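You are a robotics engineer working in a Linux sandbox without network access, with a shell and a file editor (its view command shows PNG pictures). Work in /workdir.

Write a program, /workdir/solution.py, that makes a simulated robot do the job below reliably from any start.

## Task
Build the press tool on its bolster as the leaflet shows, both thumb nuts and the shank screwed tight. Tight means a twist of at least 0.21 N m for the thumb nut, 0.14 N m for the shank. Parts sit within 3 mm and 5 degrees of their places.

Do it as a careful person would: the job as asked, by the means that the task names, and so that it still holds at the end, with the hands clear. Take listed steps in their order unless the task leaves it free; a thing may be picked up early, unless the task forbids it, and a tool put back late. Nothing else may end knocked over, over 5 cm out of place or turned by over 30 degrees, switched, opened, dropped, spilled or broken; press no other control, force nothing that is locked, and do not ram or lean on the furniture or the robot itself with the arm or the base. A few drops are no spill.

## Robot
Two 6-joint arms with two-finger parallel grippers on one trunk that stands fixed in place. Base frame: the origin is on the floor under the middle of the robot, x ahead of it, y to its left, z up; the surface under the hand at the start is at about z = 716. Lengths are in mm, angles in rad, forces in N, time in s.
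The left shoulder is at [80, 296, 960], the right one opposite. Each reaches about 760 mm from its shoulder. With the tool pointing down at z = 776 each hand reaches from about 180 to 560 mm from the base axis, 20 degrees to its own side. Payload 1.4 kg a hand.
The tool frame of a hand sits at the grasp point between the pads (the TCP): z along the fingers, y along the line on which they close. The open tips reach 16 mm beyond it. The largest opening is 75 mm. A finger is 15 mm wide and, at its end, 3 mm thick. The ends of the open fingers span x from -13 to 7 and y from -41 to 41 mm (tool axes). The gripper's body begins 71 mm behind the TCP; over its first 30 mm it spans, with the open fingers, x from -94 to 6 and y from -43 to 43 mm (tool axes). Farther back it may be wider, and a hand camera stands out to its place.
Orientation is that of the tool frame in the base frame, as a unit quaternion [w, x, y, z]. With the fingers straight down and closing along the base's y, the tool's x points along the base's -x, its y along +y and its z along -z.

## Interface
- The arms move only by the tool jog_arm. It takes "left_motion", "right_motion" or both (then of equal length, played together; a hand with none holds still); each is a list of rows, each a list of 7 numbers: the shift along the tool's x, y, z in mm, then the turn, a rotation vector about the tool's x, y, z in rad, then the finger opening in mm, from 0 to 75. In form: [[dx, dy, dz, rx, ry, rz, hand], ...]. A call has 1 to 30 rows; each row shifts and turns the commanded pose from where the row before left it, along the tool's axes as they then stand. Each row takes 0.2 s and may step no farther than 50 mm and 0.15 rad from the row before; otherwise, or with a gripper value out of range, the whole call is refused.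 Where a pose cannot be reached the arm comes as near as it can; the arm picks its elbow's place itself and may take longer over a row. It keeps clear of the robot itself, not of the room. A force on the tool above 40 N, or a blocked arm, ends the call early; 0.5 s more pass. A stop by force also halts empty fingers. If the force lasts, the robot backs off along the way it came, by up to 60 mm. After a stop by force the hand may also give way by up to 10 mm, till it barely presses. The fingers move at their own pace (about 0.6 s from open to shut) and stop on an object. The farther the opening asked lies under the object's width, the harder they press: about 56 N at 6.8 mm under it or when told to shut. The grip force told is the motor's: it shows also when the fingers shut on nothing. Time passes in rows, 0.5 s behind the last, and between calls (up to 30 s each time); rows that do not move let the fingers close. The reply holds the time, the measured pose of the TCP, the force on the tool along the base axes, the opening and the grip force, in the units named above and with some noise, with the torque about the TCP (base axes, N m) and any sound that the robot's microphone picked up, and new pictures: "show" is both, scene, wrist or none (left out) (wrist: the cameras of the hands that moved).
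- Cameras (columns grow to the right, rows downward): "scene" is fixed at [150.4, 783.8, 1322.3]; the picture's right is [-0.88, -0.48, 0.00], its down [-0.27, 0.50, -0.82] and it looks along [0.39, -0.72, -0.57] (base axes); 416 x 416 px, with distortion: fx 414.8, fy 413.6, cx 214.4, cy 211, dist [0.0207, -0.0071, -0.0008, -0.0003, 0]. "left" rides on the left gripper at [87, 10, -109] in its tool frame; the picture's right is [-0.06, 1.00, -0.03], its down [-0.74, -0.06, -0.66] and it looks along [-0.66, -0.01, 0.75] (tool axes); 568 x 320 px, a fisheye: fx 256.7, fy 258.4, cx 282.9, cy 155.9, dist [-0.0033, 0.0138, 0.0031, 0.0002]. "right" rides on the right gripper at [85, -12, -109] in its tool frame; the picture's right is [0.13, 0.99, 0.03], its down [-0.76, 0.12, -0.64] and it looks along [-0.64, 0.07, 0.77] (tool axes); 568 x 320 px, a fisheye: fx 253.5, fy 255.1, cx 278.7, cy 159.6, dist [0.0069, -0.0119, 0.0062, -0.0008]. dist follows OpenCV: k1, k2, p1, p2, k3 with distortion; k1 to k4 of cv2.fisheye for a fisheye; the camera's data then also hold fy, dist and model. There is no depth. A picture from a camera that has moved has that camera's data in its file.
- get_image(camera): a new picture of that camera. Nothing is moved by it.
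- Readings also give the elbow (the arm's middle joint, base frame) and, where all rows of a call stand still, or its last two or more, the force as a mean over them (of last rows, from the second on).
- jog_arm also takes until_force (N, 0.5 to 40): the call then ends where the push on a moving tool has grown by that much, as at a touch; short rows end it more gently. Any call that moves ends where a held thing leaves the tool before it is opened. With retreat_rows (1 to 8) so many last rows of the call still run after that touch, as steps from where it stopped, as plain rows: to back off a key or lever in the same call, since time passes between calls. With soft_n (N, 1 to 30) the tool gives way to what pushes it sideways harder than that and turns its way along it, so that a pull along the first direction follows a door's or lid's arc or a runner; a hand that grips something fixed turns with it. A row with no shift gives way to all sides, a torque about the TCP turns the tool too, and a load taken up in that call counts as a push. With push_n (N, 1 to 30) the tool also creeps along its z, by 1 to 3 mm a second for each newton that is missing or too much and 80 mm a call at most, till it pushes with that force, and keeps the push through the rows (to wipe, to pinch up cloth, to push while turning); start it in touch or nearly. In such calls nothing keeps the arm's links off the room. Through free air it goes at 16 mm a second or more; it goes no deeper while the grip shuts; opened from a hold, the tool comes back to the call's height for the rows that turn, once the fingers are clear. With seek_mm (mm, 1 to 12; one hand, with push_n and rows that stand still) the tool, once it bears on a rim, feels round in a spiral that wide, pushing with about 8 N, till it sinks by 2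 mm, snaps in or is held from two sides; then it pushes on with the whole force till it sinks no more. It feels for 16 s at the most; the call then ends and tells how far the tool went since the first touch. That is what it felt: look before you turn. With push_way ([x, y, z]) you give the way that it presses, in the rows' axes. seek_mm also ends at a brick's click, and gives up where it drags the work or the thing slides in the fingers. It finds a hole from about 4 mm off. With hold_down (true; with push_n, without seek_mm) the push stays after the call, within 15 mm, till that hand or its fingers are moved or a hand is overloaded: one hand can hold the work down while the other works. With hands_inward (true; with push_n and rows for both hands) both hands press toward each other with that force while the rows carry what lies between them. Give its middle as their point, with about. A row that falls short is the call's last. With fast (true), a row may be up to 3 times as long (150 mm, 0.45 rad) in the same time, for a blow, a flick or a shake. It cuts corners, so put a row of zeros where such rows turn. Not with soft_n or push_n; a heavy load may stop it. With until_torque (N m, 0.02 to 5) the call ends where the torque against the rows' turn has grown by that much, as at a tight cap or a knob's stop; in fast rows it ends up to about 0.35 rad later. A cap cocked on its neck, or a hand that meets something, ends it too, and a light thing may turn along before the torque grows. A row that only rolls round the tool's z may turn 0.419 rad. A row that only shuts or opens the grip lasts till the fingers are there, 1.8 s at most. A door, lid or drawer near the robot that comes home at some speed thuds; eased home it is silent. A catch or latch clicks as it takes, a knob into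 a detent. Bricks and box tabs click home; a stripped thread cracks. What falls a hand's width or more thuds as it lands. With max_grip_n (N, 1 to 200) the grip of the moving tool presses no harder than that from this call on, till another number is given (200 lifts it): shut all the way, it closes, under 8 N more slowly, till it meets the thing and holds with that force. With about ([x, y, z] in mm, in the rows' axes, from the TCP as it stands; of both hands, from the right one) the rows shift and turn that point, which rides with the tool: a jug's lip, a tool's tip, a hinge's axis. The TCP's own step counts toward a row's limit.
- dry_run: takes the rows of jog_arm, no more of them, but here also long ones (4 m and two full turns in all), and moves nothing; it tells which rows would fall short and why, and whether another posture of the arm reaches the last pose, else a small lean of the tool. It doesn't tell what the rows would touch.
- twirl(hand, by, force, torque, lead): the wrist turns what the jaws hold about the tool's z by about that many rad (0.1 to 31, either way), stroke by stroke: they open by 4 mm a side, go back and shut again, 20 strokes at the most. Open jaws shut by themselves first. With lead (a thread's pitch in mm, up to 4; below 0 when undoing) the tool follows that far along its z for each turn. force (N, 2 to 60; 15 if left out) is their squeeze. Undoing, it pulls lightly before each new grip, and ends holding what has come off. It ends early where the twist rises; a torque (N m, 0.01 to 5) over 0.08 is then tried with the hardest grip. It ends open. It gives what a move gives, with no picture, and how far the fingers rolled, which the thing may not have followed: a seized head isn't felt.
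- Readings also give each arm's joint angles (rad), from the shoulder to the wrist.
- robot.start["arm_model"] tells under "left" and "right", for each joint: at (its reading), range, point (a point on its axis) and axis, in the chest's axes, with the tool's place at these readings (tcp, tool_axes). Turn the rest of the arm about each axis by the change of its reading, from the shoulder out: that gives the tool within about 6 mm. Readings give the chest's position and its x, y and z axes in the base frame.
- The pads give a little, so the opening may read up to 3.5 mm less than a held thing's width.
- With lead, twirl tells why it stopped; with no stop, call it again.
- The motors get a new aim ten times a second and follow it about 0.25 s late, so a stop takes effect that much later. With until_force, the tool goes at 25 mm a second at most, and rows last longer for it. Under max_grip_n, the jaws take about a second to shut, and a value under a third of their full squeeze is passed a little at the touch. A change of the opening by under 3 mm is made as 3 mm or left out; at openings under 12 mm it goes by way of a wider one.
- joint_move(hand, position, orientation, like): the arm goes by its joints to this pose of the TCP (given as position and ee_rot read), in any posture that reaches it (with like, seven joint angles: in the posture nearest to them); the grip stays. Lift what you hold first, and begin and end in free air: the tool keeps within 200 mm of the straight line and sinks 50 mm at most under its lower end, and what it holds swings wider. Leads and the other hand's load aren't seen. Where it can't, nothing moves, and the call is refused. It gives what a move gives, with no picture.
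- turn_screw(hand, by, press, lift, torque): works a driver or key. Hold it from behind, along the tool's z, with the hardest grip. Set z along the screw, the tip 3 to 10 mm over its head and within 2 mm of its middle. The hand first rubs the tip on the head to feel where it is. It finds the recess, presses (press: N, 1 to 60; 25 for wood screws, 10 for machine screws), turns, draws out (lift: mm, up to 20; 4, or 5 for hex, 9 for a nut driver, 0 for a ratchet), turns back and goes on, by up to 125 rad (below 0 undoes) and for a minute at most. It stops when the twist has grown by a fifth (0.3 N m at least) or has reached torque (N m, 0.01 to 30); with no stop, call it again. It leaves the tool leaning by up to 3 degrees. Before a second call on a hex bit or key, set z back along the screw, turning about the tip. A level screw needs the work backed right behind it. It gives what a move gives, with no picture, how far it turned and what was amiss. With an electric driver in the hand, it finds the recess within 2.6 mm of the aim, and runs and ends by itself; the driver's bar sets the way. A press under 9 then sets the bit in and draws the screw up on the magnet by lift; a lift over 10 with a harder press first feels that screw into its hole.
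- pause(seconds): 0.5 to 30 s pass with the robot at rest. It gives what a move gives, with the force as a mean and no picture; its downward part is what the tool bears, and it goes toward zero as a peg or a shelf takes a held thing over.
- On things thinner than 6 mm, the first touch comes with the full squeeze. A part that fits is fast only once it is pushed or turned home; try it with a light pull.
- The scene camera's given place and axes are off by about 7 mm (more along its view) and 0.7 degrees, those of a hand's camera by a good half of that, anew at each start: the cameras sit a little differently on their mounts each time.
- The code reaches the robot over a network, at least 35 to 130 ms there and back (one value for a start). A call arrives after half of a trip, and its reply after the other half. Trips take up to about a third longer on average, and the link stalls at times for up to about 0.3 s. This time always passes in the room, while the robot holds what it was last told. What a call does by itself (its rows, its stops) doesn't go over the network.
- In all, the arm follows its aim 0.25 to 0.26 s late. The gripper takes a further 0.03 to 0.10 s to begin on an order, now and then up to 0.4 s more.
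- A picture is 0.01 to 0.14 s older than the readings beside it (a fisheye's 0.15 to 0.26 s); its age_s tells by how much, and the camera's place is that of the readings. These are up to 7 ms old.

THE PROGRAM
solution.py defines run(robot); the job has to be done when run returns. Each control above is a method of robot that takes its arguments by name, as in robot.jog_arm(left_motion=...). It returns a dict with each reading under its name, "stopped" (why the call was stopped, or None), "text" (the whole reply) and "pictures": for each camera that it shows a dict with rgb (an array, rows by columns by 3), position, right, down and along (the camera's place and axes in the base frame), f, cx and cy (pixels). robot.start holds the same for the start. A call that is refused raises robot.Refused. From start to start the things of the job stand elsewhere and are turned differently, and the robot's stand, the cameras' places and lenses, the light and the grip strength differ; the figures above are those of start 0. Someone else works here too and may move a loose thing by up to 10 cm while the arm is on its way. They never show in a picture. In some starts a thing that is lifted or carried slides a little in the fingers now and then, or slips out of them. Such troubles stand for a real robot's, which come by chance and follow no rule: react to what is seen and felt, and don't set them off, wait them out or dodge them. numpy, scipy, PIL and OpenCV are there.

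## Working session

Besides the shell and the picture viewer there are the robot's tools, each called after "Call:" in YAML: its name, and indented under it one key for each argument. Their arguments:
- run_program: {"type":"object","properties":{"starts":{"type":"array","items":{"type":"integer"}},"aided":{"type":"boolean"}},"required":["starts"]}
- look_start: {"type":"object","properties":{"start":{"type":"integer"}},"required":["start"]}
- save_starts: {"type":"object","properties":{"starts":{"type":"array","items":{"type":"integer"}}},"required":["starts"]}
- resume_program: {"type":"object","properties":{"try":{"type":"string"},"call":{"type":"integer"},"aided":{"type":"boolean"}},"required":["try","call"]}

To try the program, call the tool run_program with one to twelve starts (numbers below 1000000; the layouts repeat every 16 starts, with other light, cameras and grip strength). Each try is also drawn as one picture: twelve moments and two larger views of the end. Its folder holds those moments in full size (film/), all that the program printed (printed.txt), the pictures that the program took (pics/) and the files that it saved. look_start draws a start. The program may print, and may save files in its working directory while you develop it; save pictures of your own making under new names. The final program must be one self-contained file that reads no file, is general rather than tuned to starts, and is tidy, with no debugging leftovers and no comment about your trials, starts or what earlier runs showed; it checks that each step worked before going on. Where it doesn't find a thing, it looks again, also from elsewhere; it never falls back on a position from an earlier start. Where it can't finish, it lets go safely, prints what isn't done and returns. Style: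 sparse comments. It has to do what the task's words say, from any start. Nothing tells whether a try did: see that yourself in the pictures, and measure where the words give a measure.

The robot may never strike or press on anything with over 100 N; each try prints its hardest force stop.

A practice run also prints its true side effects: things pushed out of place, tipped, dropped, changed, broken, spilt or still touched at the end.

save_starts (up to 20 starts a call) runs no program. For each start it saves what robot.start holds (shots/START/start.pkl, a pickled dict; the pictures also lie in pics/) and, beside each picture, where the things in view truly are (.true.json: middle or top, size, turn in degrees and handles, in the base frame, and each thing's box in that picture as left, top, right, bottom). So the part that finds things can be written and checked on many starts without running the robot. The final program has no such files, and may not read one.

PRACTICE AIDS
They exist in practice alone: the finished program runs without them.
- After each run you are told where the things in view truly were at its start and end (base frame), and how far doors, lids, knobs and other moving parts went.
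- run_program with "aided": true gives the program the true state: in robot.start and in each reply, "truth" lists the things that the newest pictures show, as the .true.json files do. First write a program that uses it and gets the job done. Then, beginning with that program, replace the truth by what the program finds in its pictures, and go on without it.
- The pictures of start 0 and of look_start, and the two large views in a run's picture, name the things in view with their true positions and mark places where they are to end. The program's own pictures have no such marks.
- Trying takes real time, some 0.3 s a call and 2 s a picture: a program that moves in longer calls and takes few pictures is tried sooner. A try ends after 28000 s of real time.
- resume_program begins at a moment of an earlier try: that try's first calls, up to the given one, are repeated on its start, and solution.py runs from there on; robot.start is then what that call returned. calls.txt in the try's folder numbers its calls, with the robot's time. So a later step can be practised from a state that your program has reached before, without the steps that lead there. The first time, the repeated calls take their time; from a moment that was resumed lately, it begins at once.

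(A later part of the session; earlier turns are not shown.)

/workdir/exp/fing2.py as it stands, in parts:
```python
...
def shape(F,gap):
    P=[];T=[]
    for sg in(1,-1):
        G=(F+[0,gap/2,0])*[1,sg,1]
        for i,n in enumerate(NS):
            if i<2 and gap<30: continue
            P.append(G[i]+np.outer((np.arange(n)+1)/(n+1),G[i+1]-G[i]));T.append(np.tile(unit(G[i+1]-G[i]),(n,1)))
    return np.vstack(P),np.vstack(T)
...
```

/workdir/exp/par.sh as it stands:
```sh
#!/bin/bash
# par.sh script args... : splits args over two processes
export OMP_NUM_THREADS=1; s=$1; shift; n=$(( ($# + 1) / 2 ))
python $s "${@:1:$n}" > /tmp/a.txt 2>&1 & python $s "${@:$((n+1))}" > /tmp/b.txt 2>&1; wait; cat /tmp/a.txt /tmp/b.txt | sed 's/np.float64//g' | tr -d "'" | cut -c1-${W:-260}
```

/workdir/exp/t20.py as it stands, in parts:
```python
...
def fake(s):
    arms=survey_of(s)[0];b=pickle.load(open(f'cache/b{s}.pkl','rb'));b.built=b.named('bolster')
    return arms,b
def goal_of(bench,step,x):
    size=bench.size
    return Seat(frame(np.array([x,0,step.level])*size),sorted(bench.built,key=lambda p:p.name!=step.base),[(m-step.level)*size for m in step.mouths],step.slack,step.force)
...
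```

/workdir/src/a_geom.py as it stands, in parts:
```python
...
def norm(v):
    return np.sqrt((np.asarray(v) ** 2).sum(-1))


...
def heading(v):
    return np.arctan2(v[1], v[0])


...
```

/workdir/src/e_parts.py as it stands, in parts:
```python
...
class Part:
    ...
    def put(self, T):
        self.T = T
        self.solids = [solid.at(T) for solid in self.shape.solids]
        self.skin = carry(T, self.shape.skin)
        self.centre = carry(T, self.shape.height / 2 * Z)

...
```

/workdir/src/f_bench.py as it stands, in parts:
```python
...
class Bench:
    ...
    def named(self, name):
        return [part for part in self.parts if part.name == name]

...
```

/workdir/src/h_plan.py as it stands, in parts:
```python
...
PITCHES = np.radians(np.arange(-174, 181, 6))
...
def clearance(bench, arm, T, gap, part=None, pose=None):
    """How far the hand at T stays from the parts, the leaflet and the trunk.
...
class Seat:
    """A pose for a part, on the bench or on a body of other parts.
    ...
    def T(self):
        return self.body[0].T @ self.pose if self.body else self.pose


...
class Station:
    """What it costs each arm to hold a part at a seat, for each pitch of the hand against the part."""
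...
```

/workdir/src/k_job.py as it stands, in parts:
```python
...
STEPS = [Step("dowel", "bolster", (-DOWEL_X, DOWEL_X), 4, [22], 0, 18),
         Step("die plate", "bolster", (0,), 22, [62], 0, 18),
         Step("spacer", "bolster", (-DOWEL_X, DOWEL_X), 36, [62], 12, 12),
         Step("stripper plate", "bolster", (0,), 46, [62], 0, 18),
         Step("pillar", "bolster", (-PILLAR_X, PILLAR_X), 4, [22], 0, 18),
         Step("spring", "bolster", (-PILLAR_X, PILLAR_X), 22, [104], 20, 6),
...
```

```bash
cd /workdir/exp && cat > t37.py <<'E'
from t20 import *
def show(st,label):
    out=[]
    for k in (0,1):
        ps=np.flatnonzero(np.isfinite(st.by_turn[k].min(-1)))
        rs=[]
        for p in ps:
            r=max(clearance(st.bench,st.arms[k],st.poses[p,t],st.part.shape.width+9,st.part,st.seat.T) for t in np.flatnonzero(np.isfinite(st.by_turn[k,p])))
            rs.append(f'{np.degrees(PITCHES[p]):.0f}:{r:.0f}')
        out.append('LR'[k]+' '+' '.join(rs))
    print('   ',label,' | '.join(out))
for a in sys.argv[1:]:
    s,names=a.split(':');s=int(s)
    arms,bench=fake(s);B=bench.built[0]
    print(s%16,'bolster',B.centre[:2],round(np.degrees(heading(B.T[:3,0]))),[round(norm((B.centre-a.base)[:2])) for a in arms])
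    for step in STEPS:
        for x in step.places:
            goal=goal_of(bench,step,x)
            part=min([p for p in bench.named(step.name) if p not in bench.built],key=lambda p:norm(p.T[:3,3]-goal.T[:3,3]))
            if step.name[:3] in names and x>=0:
                print('  ',step.name,part.centre[:2].round(),round(np.degrees(heading(part.T[:3,0 if part.T[2,2]>.8 else 2]))))
                show(Station(bench,arms,part,Seat(part.T)),'src');show(Station(bench,arms,part,goal),'dst')
            part.put(goal.T);bench.built.append(part)
E
W=420 ./par.sh t37.py 96:str 98:spa,spr,pun,hea,sha 102:str,sha 109:die,sha 111:sha; grep -h "^2 " /tmp/a.txt | head -0
```

```text
0 bolster [460.2  56. ] 81 [469, 536]
   stripper plate [577.   0.] 152
    src L 30:-3 36:-6 42:-10 48:-12 | R -42:-20 -36:-18 -30:-13 42:-8 48:-11
    dst L -60:4 -54:9 -48:10 -42:10 -36:10 -30:10 -24:10 -18:10 -12:10 -6:10 0:11 6:10 12:10 18:9 24:9 30:8 36:9 42:8 48:8 54:9 60:7 66:2 | R 18:9 24:9 30:8 36:9 42:8 48:8 54:9 60:8
2 bolster [ 580.  -113.9] 122 [665, 552]
   spacer [730. 139.] 0
    src L  | R 
    dst L 36:1 42:3 48:3 54:2 60:2 | R -54:1 -48:2 -42:2 -36:2 -30:1 -24:2 -18:2 -12:2 -6:2 18:2 24:2 30:2 36:2 42:2 48:2 54:2 60:2
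   spring [521. 268.] 0
    src L -48:-2 -42:7 -36:9 -30:10 -24:11 -18:13 -12:15 -6:17 0:21 6:23 12:20 18:21 24:21 30:21 36:20 42:18 48:18 54:9 | R 
    dst L 36:6 42:5 48:2 54:2 60:3 | R -54:-5 -48:1 -42:1 -36:1 -30:1 -24:1 -18:2 -12:-2 18:-2 24:-2 30:-2 36:1 42:1 48:2 54:2 60:3
   punch plate [ 557. -406.] 135
    src L  | R 6:27 12:27 18:25 24:22 30:21 36:19 42:13 48:-2
    dst L 54:9 60:3 66:-3 72:-5 | R 
   head plate [ 390. -335.] 35
    src L  | R -36:8 -30:15 -24:18 -18:21 -12:24 -6:27 0:27 6:27 12:27 18:27 24:26 30:24 36:23 42:20 48:7
    dst L 54:9 60:9 66:9 72:10 78:3 84:-2 | R 
   shank [ 379. -100.] 92
    src L -84:27 -78:27 -72:27 -66:27 -60:25 -54:23 -48:21 -42:12 | R -132:-4 -126:8 -120:16 -114:20 -108:23 -102:26 -96:27 -90:27 54:8 60:16 66:20 72:23 78:26 84:27 90:27 96:27 102:27 108:27 114:27 120:25 126:23 132:21 138:7
    dst L 48:10 54:10 60:8 66:7 72:5 78:3 84:1 90:1 96:1 | R -78:-9 -72:-7 -66:-7 -60:-7 -54:-2 -48:2 -42:5 -36:6 -30:8 -24:10 -18:11 -12:4 24:6 30:10 36:11 42:12 48:11 54:9 60:7 66:5 72:4 78:4 84:4 90:4
6 bolster [503.2  47.8] 94 [510, 563]
   stripper plate [ 555. -127.] 108
    src L 48:-15 | R 
    dst L -54:-17 -48:-8 -42:0 -36:7 -30:10 -24:11 -18:10 6:11 12:10 18:9 24:9 30:9 36:9 42:9 48:5 54:4 60:3 | R -54:10 -48:11 -42:10 -36:11 -30:10 -24:11 -18:10 -12:11 30:9 36:9 42:9 48:9 54:9 60:9 66:1
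   shank [595. 179.] -91
    src L  | R 
    dst L -78:-9 -72:-3 -66:-3 -60:-2 -54:-0 -48:2 -42:5 -36:8 -30:11 -24:11 -18:13 -12:12 -6:14 0:5 12:15 18:16 24:16 30:15 36:13 42:13 48:12 54:10 60:9 66:8 72:5 78:4 84:4 90:4 | R -66:-3 -60:-2 -54:-0 -48:2 -42:5 -36:8 -30:11 -24:11 30:10 36:13 42:13 48:12 54:10 60:9 66:8 72:5 78:4 84:4 90:4
13 bolster [446.3 -71.8] 91 [536, 449]
   die plate [ 621. -265.] 78
    src L  | R 
    dst L 18:2 24:2 30:2 36:1 42:2 48:3 54:-6 | R -48:-2 -42:2 -36:2 -30:1 -24:2 -18:2 -12:2 -6:2 0:1 6:1 12:2 18:2 24:2 30:2 36:1 42:2 48:3 54:2
   shank [585. 116.] -124
    src L  | R -42:-6
    dst L -60:2 -54:2 -48:2 -42:5 -36:6 -30:8 -24:10 -18:11 -12:12 24:16 30:15 36:13 42:13 48:12 54:10 60:8 66:7 72:5 78:4 84:4 90:4 | R -78:-8 -72:-2 -66:-0 -60:-0 -54:-0 -48:2 -42:5 -36:8 -30:11 -24:11 -18:13 -12:14 -6:15 0:16 6:16 12:16 18:16 24:16 30:15 36:13 42:13 48:12 54:10 60:8 66:7 72:5 78:4 84:4 90:-0
15 bolster [431.7 111.6] 111 [417, 555]
   shank [472. 318.] 68
    src L -132:-36 -126:-26 -120:-13 -114:-3 -108:-3 -102:-3 -96:-2 -90:-2 -84:-2 -78:-2 60:1 66:0 72:-0 78:-0 84:-0 90:-0 96:-2 102:-2 108:-2 114:-11 120:-13 126:-15 132:-15 138:-15 | R 
    dst L -84:-0 -78:1 -72:1 -66:1 -60:2 -54:2 -48:2 -42:4 -36:6 -30:8 -24:9 -18:11 -12:12 -6:14 0:15 6:15 12:16 18:16 24:15 30:15 36:13 42:12 48:11 54:9 60:8 66:7 72:5 78:4 84:4 | R -72:-8 -66:-0 -60:-0 -54:-0 -48:1 -42:5 -36:8 -30:10 -24:11 -18:12 24:10 30:13 36:12 42:12 48:11 54:9 60:8 66:7 72:5 78:4 84:4 90:4
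```

```bash
cd /workdir && wc -l src/*.py && cat src/a_geom.py src/c_model.py
```

```text
   121 src/a_geom.py
   192 src/b_view.py
   153 src/c_model.py
   170 src/d_calib.py
   193 src/e_parts.py
   215 src/f_bench.py
   182 src/g_arm.py
   241 src/h_plan.py
   261 src/i_hand.py
    97 src/j_screw.py
    96 src/k_job.py
    93 src/z_dev.py
  2014 total
"""Builds the press tool on its bolster with two soft arms and their hand cameras.

Lengths are in mm. The world frame is the base frame with the bench top at z = 0.
Knots in the bench top calibrate the arms; parts are found by fitting their outlines.
"""
import copy
import itertools
from collections import namedtuple
from functools import cached_property, partial

import cv2
import numpy as np
from numpy.linalg import inv, solve
from scipy import ndimage, sparse
from scipy.sparse.csgraph import connected_components, dijkstra
from scipy.spatial import ConvexHull, cKDTree

X, Y, Z = np.eye(3)


class Trouble(Exception):
    """A step did not work out."""


# ---------------------------------------------------------------- geometry

def norm(v):
    return np.sqrt((np.asarray(v) ** 2).sum(-1))


def unit(v):
    return v / (norm(v)[..., None] + 1e-12)


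def cross(a, b):
    return a[..., [1, 2, 0]] * b[..., [2, 0, 1]] - a[..., [2, 0, 1]] * b[..., [1, 2, 0]]


def wrap(angle, period=2 * np.pi):
    return (angle + period / 2) % period - period / 2


def rot(v):
    return cv2.Rodrigues(np.array(v, float))[0]


def rotvec(R):
    return cv2.Rodrigues(np.array(R[:3, :3], float))[0].ravel()


def quat_matrix(q):
    v = np.array(q[1:], float)
    return rot(unit(v) * 2 * np.arctan2(norm(v), q[0]))


def frame(p=(0, 0, 0), R=np.eye(3)):
    T = np.eye(4)
    T[:3, :3], T[:3, 3] = R, p
    return T


def carry(T, points):
    return np.asarray(points, float) @ T[:3, :3].T + T[:3, 3]


def nudged(T, shift=(0, 0, 0), turn=(0, 0, 0), about=None):
    """T turned about a point (its origin by default) and shifted, in world axes."""
    R = rot(turn)
    about = T[:3, 3] if about is None else about
    return frame(about + R @ (T[:3, 3] - about) + shift, R @ T[:3, :3])


def offset(A, B):
    """The shift and turn that nudge A onto B."""
    return np.concatenate([B[:3, 3] - A[:3, 3], rotvec(B[:3, :3] @ A[:3, :3].T)])


def heading(v):
    return np.arctan2(v[1], v[0])


def spokes(count, start=0.0):
    a = start + np.arange(count) * 2 * np.pi / count
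    return np.stack([np.cos(a), np.sin(a), 0 * a], 1)


def segment(a, b, step):
    """Points along a line, and its direction at each."""
    a, b = np.array(a, float), np.array(b, float)
    n = max(1, int(round(norm(b - a) / step)))
    return a + np.outer((np.arange(n) + 0.5) / n, b - a), np.tile(unit(b - a), (n, 1))


def corners(xs, ys, zs):
    return np.array(list(itertools.product(xs, ys, zs)), float)


class Solid:
    """A convex body."""

    def __init__(self, points, planes=None):
        self.points = np.asarray(points, float)
        self.planes = np.unique(ConvexHull(self.points).equations.round(6), axis=0) if planes is None else planes
        self.centre = (self.points.max(0) + self.points.min(0)) / 2
        self.radius = norm(self.points - self.centre).max()

    def at(self, T):
        normals = self.planes[:, :3] @ T[:3, :3].T
        return Solid(carry(T, self.points), np.column_stack([normals, self.planes[:, 3] - normals @ T[:3, 3]]))

    def distance(self, points):
        return (points @ self.planes[:, :3].T + self.planes[:, 3]).max(-1)

    def hides(self, eye, points, grow=0.0):
        """Which of the points lie behind or in the body as seen from eye."""
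        room = grow - self.planes[:, :3] @ eye - self.planes[:, 3]
        rate = (points - eye) @ self.planes[:, :3].T + 1e-9
        t = room / rate
        return np.where(rate < 0, t, 0).max(-1) < np.where(rate > 0, t, 1).min(-1).clip(None, 1)


# ---------------------------------------------------------------- the arm's model

JOINTS = [0, 1, 3, 4, 5, 6]
MIDWAY = np.array([0, 0.5, 1.5, 1.1, 1.57, 0])
FRICTION = np.array([7, 28, 17, 13, 14, 14]) * 1e-3  # how far a joint trails its command
STIFFNESS = np.array([80, 80, 80, 10, 10, 10]) * 1e3  # N mm / rad
BENCH_HEIGHT = 720.0
TIP = 15.5
WRIST = np.array([-44, 0, -166.3])
SHOULDER_OFFSET, UPPER_ARM, FOREARM, WRIST_LINK, STRAIGHT_ELBOW = 20.0, 264.0, 252.2, 74.0, 0.24

# Rows: joint offset, give under weight, give under drive, gear error, slack, base pose, flange pose, stretch.
ERROR_MEAN = 1e-3 * np.array([[0, 10, 0, 0, 0, 0], [0, 0, 1, 6.9, 3.2, 0], [-0.4, -1.9, -0.8, -1.1, -1.1, -1.1],
                              [0, 12, 7, 4, 3.5, -2], [2.2, 0, 0, 2.3, 2, 2.1], [0, 0, -3e3, 0, -17, 0],
                              [0, 0, 0, 1.4, -2.9, 0], [-7, 0, 0, 0, 0, 0]])
ERROR_SPREAD = 1e-3 * np.array([[25, 20, 20, 50, 35, 50], [0.1, 1.5, 2.5, 3, 2.5, 0.1], [0.3] * 6, [3, 8, 8, 6, 5, 2],
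                                [0.6] * 6, [10e3, 8e3, 12e3, 10, 10, 1], [3e3, 3e3, 5e3, 8, 8, 8], [16, 2, 2, 3, 4, 2]])

# A finger's outline as its camera sees it, with y counted from the pad.
FINGER_OUTLINE = np.array([[-40.8, 0, -34.3], [-8.3, 0, 14.5], [4.8, 0, 15.1], [7.3, 1.85, 12.0],
                           [7.3, 6.6, -14.8], [6.9, 19.2, -44.0], [8.5, 22.8, -57.3]])
FINGER = [[(x, y, TIP) for x in (-8.5, 6) for y in (0, 2.5)] + [(x, y, -15) for x in (-28, 7) for y in (0, 7)],
          [(x, y, -15) for x in (-28, 7) for y in (0, 7)]
          + [(7, 20, -44), (-48, 14, -44), *corners((-62, 8), (0, 23), (-58, -71))],
          corners((-94, -60), (0, 12), (-58, -71))]
HAND_BALLS = np.array([[-44, 0, -150], [-60, 0, -95], [-20, 0, -70], [-5, 0, -15], [30, 0, -120], [85, 0, -120]])
BALL_RADII = np.array([45] * 24 + [45, 50, 45, 28, 25, 28])
FINGERS = {side: [Solid(np.array(points) * [1, side, 1]) for points in FINGER] for side in (1, -1)}


def camera_pose(picture):
    return frame(picture["position"], rot(rotvec(np.array([picture[k] for k in ("right", "down", "along")]).T)))


class ArmModel:
    """Where the tool is read to be, and where it truly is, for given motor angles."""

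    def __init__(self, side, start):
        given = start["arm_model"][side]
        chest = np.array(start["chest position"]) - BENCH_HEIGHT * Z
        self.side = side
        self.zero = np.array(given["at"])[JOINTS]
        self.limits = np.array(given["range"])[JOINTS].T
        self.pivots = np.array(given["point"])[JOINTS] + chest
        self.axes = unit(np.array(given["axis"])[JOINTS])
        self.home = frame(given["tcp"] + chest, rot(rotvec(np.array(given["tool_axes"]).T)))
        self.mount = inv(self.home) @ frame(-BENCH_HEIGHT * Z) @ camera_pose(start["pictures"][side])
        self.base = self.pivots[0] * [1, 1, 0]
        self.error = ERROR_MEAN.copy()
        self.error_cov = np.diag(ERROR_SPREAD.ravel() ** 2)
        self.bias = np.zeros(6)
        self.white = np.ones(3)
        eye = self.mount[:3, 3]
        self.housing = [Solid(corners((-94, 10), (-43, 43), (-66, -101))),
                        Solid(corners((-90, -10), (-34, 34), (-101, -200)))]
        self.camera = [Solid(corners((-14, 14), (-14, 14), (-28, 0))).at(self.mount),
                       Solid(corners((-12, eye[0] + 8), (eye[1] - 8, eye[1] + 8), (eye[2] - 22, eye[2] - 3)))]

    def chain(self, q):
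        """The tool's pose as read, its Jacobian and the joints' places."""
        R, t = np.eye(3), np.zeros(3)
        axes, pivots = np.empty((2, 6, 3))
        for i, (axis, pivot, angle) in enumerate(zip(self.axes, self.pivots, q - self.zero)):
            axes[i], pivots[i] = R @ axis, R @ pivot + t
            R = R @ rot(axis * angle)
            t = pivots[i] - R @ pivot
        T = frame(t, R) @ self.home
        return T, np.vstack([cross(axes, T[:3, 3] - pivots).T, axes.T]), pivots

    def weight(self, q):
        """The torque that the arm's own weight puts on each joint, in N m."""
        T, J, pivots = self.chain(q)
        centres = np.vstack([(pivots[1:4] + pivots[2:5]) / 2, pivots[5] + 30 * T[:3, 2]])
        borne = np.array([1.5, 1.0, 0.5, 1.1]) * (np.array([1, 2, 3, 5]) >= np.arange(6)[:, None])
        levers = borne @ centres - borne.sum(1)[:, None] * pivots
        return 9.81e-3 * (cross(levers, -Z) * J[3:].T).sum(1)

    def error_terms(self, q, lead):
        weight = self.weight(q)
        slack = np.tanh((weight - 1e-3 * STIFFNESS * lead) / 0.12)
        return np.array([np.ones(6), weight, lead / FRICTION, q - MIDWAY, slack])

    def true_pose(self, q, lead=0.0, slopes=False):
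        """The tool's true pose; lead is how far the joints' commands are ahead of them."""
        terms = self.error_terms(q, lead)
        T, J, pivots = self.chain(q + (self.error[:5] * terms).sum(0))
        base, flange, stretch = self.error[5:]
        by_stretch = np.kron(np.eye(6, 3), (T[:3, 3] - self.base - 300 * X)[:2])
        T = nudged(T, base[:3] + by_stretch[:3] @ stretch, base[3:], pivots[0]) @ frame(flange[:3], rot(flange[3:]))
        if not slopes:
            return nudged(T, self.bias[:3], self.bias[3:])
        by_base = np.eye(6)
        by_base[:3, 3:] = cross(np.eye(3), T[:3, 3] - pivots[0]).T
        return T, np.hstack([*(J * term for term in terms), by_base, np.kron(np.eye(2), T[:3, :3]), by_stretch])

    def postures(self, T):
        """Rough joint angles for any number of tool poses, in closed form."""
        T = nudged(np.eye(4), -self.error[5, :3], -self.error[5, 3:], self.pivots[0]) @ T
        wrist = T[..., :3, :3] @ (WRIST - self.error[6, :3]) + T[..., :3, 3] - self.base
        out, way = unit(wrist * [1, 1, 0]), self.axes[0, 2]
        across = np.einsum("...i,...ij->j...", cross(Z, out), T[..., :3, :3])
        pitch = np.arctan2((out * T[..., :3, 2]).sum(-1), T[..., 2, 2]) % (2 * np.pi)
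        span = (wrist[..., 2] - self.pivots[1, 2] + 1j * (norm(wrist[..., :2]) - SHOULDER_OFFSET)
                - WRIST_LINK * np.exp(1j * pitch))
        bend = np.arccos(((abs(span) ** 2 - UPPER_ARM ** 2 - FOREARM ** 2) / (2 * UPPER_ARM * FOREARM)).clip(-1, 1))
        shoulder, elbow = np.angle(span / (UPPER_ARM + FOREARM * np.exp(1j * bend))), bend + STRAIGHT_ELBOW
        return np.stack([way * np.arctan2(out[..., 1], out[..., 0]), shoulder, elbow, pitch - shoulder - elbow,
                         np.arccos(way * across[2].clip(-1, 1)), way * np.arctan2(*across[:2])], -1) - self.error[0]

    def solve(self, T, lead=0.0):
        """Motor angles that truly put the tool at T."""
        q, scale = self.postures(T), np.array([1, 1, 1, 250, 250, 250])
        for _ in range(15):
            q[2] = max(q[2], STRAIGHT_ELBOW + 0.1)
            miss, J = offset(self.true_pose(q, lead), T) * scale, self.chain(q)[1] * scale[:, None]
            if norm(miss) < 0.05:
                return q
            q += solve(J.T @ J + 4 * np.eye(6), J.T @ miss).clip(-0.3, 0.3)
        raise Trouble(f"the {self.side} arm cannot reach that far")

    def leeway(self, q):
        """How far the nearest joint is from its limit, or the elbow from nearly straight."""
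        return np.minimum(np.minimum(q - self.limits[0], self.limits[1] - q).min(-1), q[..., 2] - STRAIGHT_ELBOW - 0.22)

    def hand(self, gap):
        return [solid.at(frame(side * gap / 2 * Y)) for side in (1, -1) for solid in FINGERS[side]] + self.housing

    def balls(self, q):
        """Centres of balls that cover the arm and its hand."""
        T, _, pivots = self.chain(q)
        return np.vstack([*np.linspace(pivots[1:5], pivots[2:6], 6), carry(T, HAND_BALLS)])

    def fit_mount(self, pictures):
        """Corrects the camera's place and colour cast by the fingers in (picture, opening) pairs."""
        def outline(gap, x):
            ends = [(FINGER_OUTLINE + (gap + 0.6 + x[6]) / 2 * Y) * [1, side, 1] for side in (1, -1)]
            lines = [segment(a, b, 2.2) for e in ends for a, b in list(zip(e, e[1:]))[0 if gap > 30 else 2:]]
            points, tangents = (np.vstack(column) for column in zip(*lines))
            return carry(nudged(np.eye(4), x[:3], x[3:6], self.mount[:3, 3]), points), tangents

        views = [(View(picture, self.mount), gap) for picture, gap in pictures]
        x, _, share = fit_outlines(
            lambda x: [(view, *outline(gap, x), lambda y, gap=gap: outline(gap, y)[0]) for view, gap in views],
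            [4, 3, 4, 0.005, 0.005, 0.005, 0.3], (14, 10, 7, 5, 3, 2, 2, 1.5))
        if share > 0.55:
            self.mount = inv(nudged(np.eye(4), x[:3], x[3:6], self.mount[:3, 3])) @ self.mount
        face = corners([7], (-12, -9, 9, 12), (-40, -45, -50))
        grey = np.median([view.sample(view.pixels(face + np.sign(face) * gap / 2 * Y)[None])
                          for view, gap in ((View(p, self.mount), gap) for p, gap in pictures)], (1, 2)).sum(0)
        self.white = grey / grey.mean()
        return share > 0.55
```

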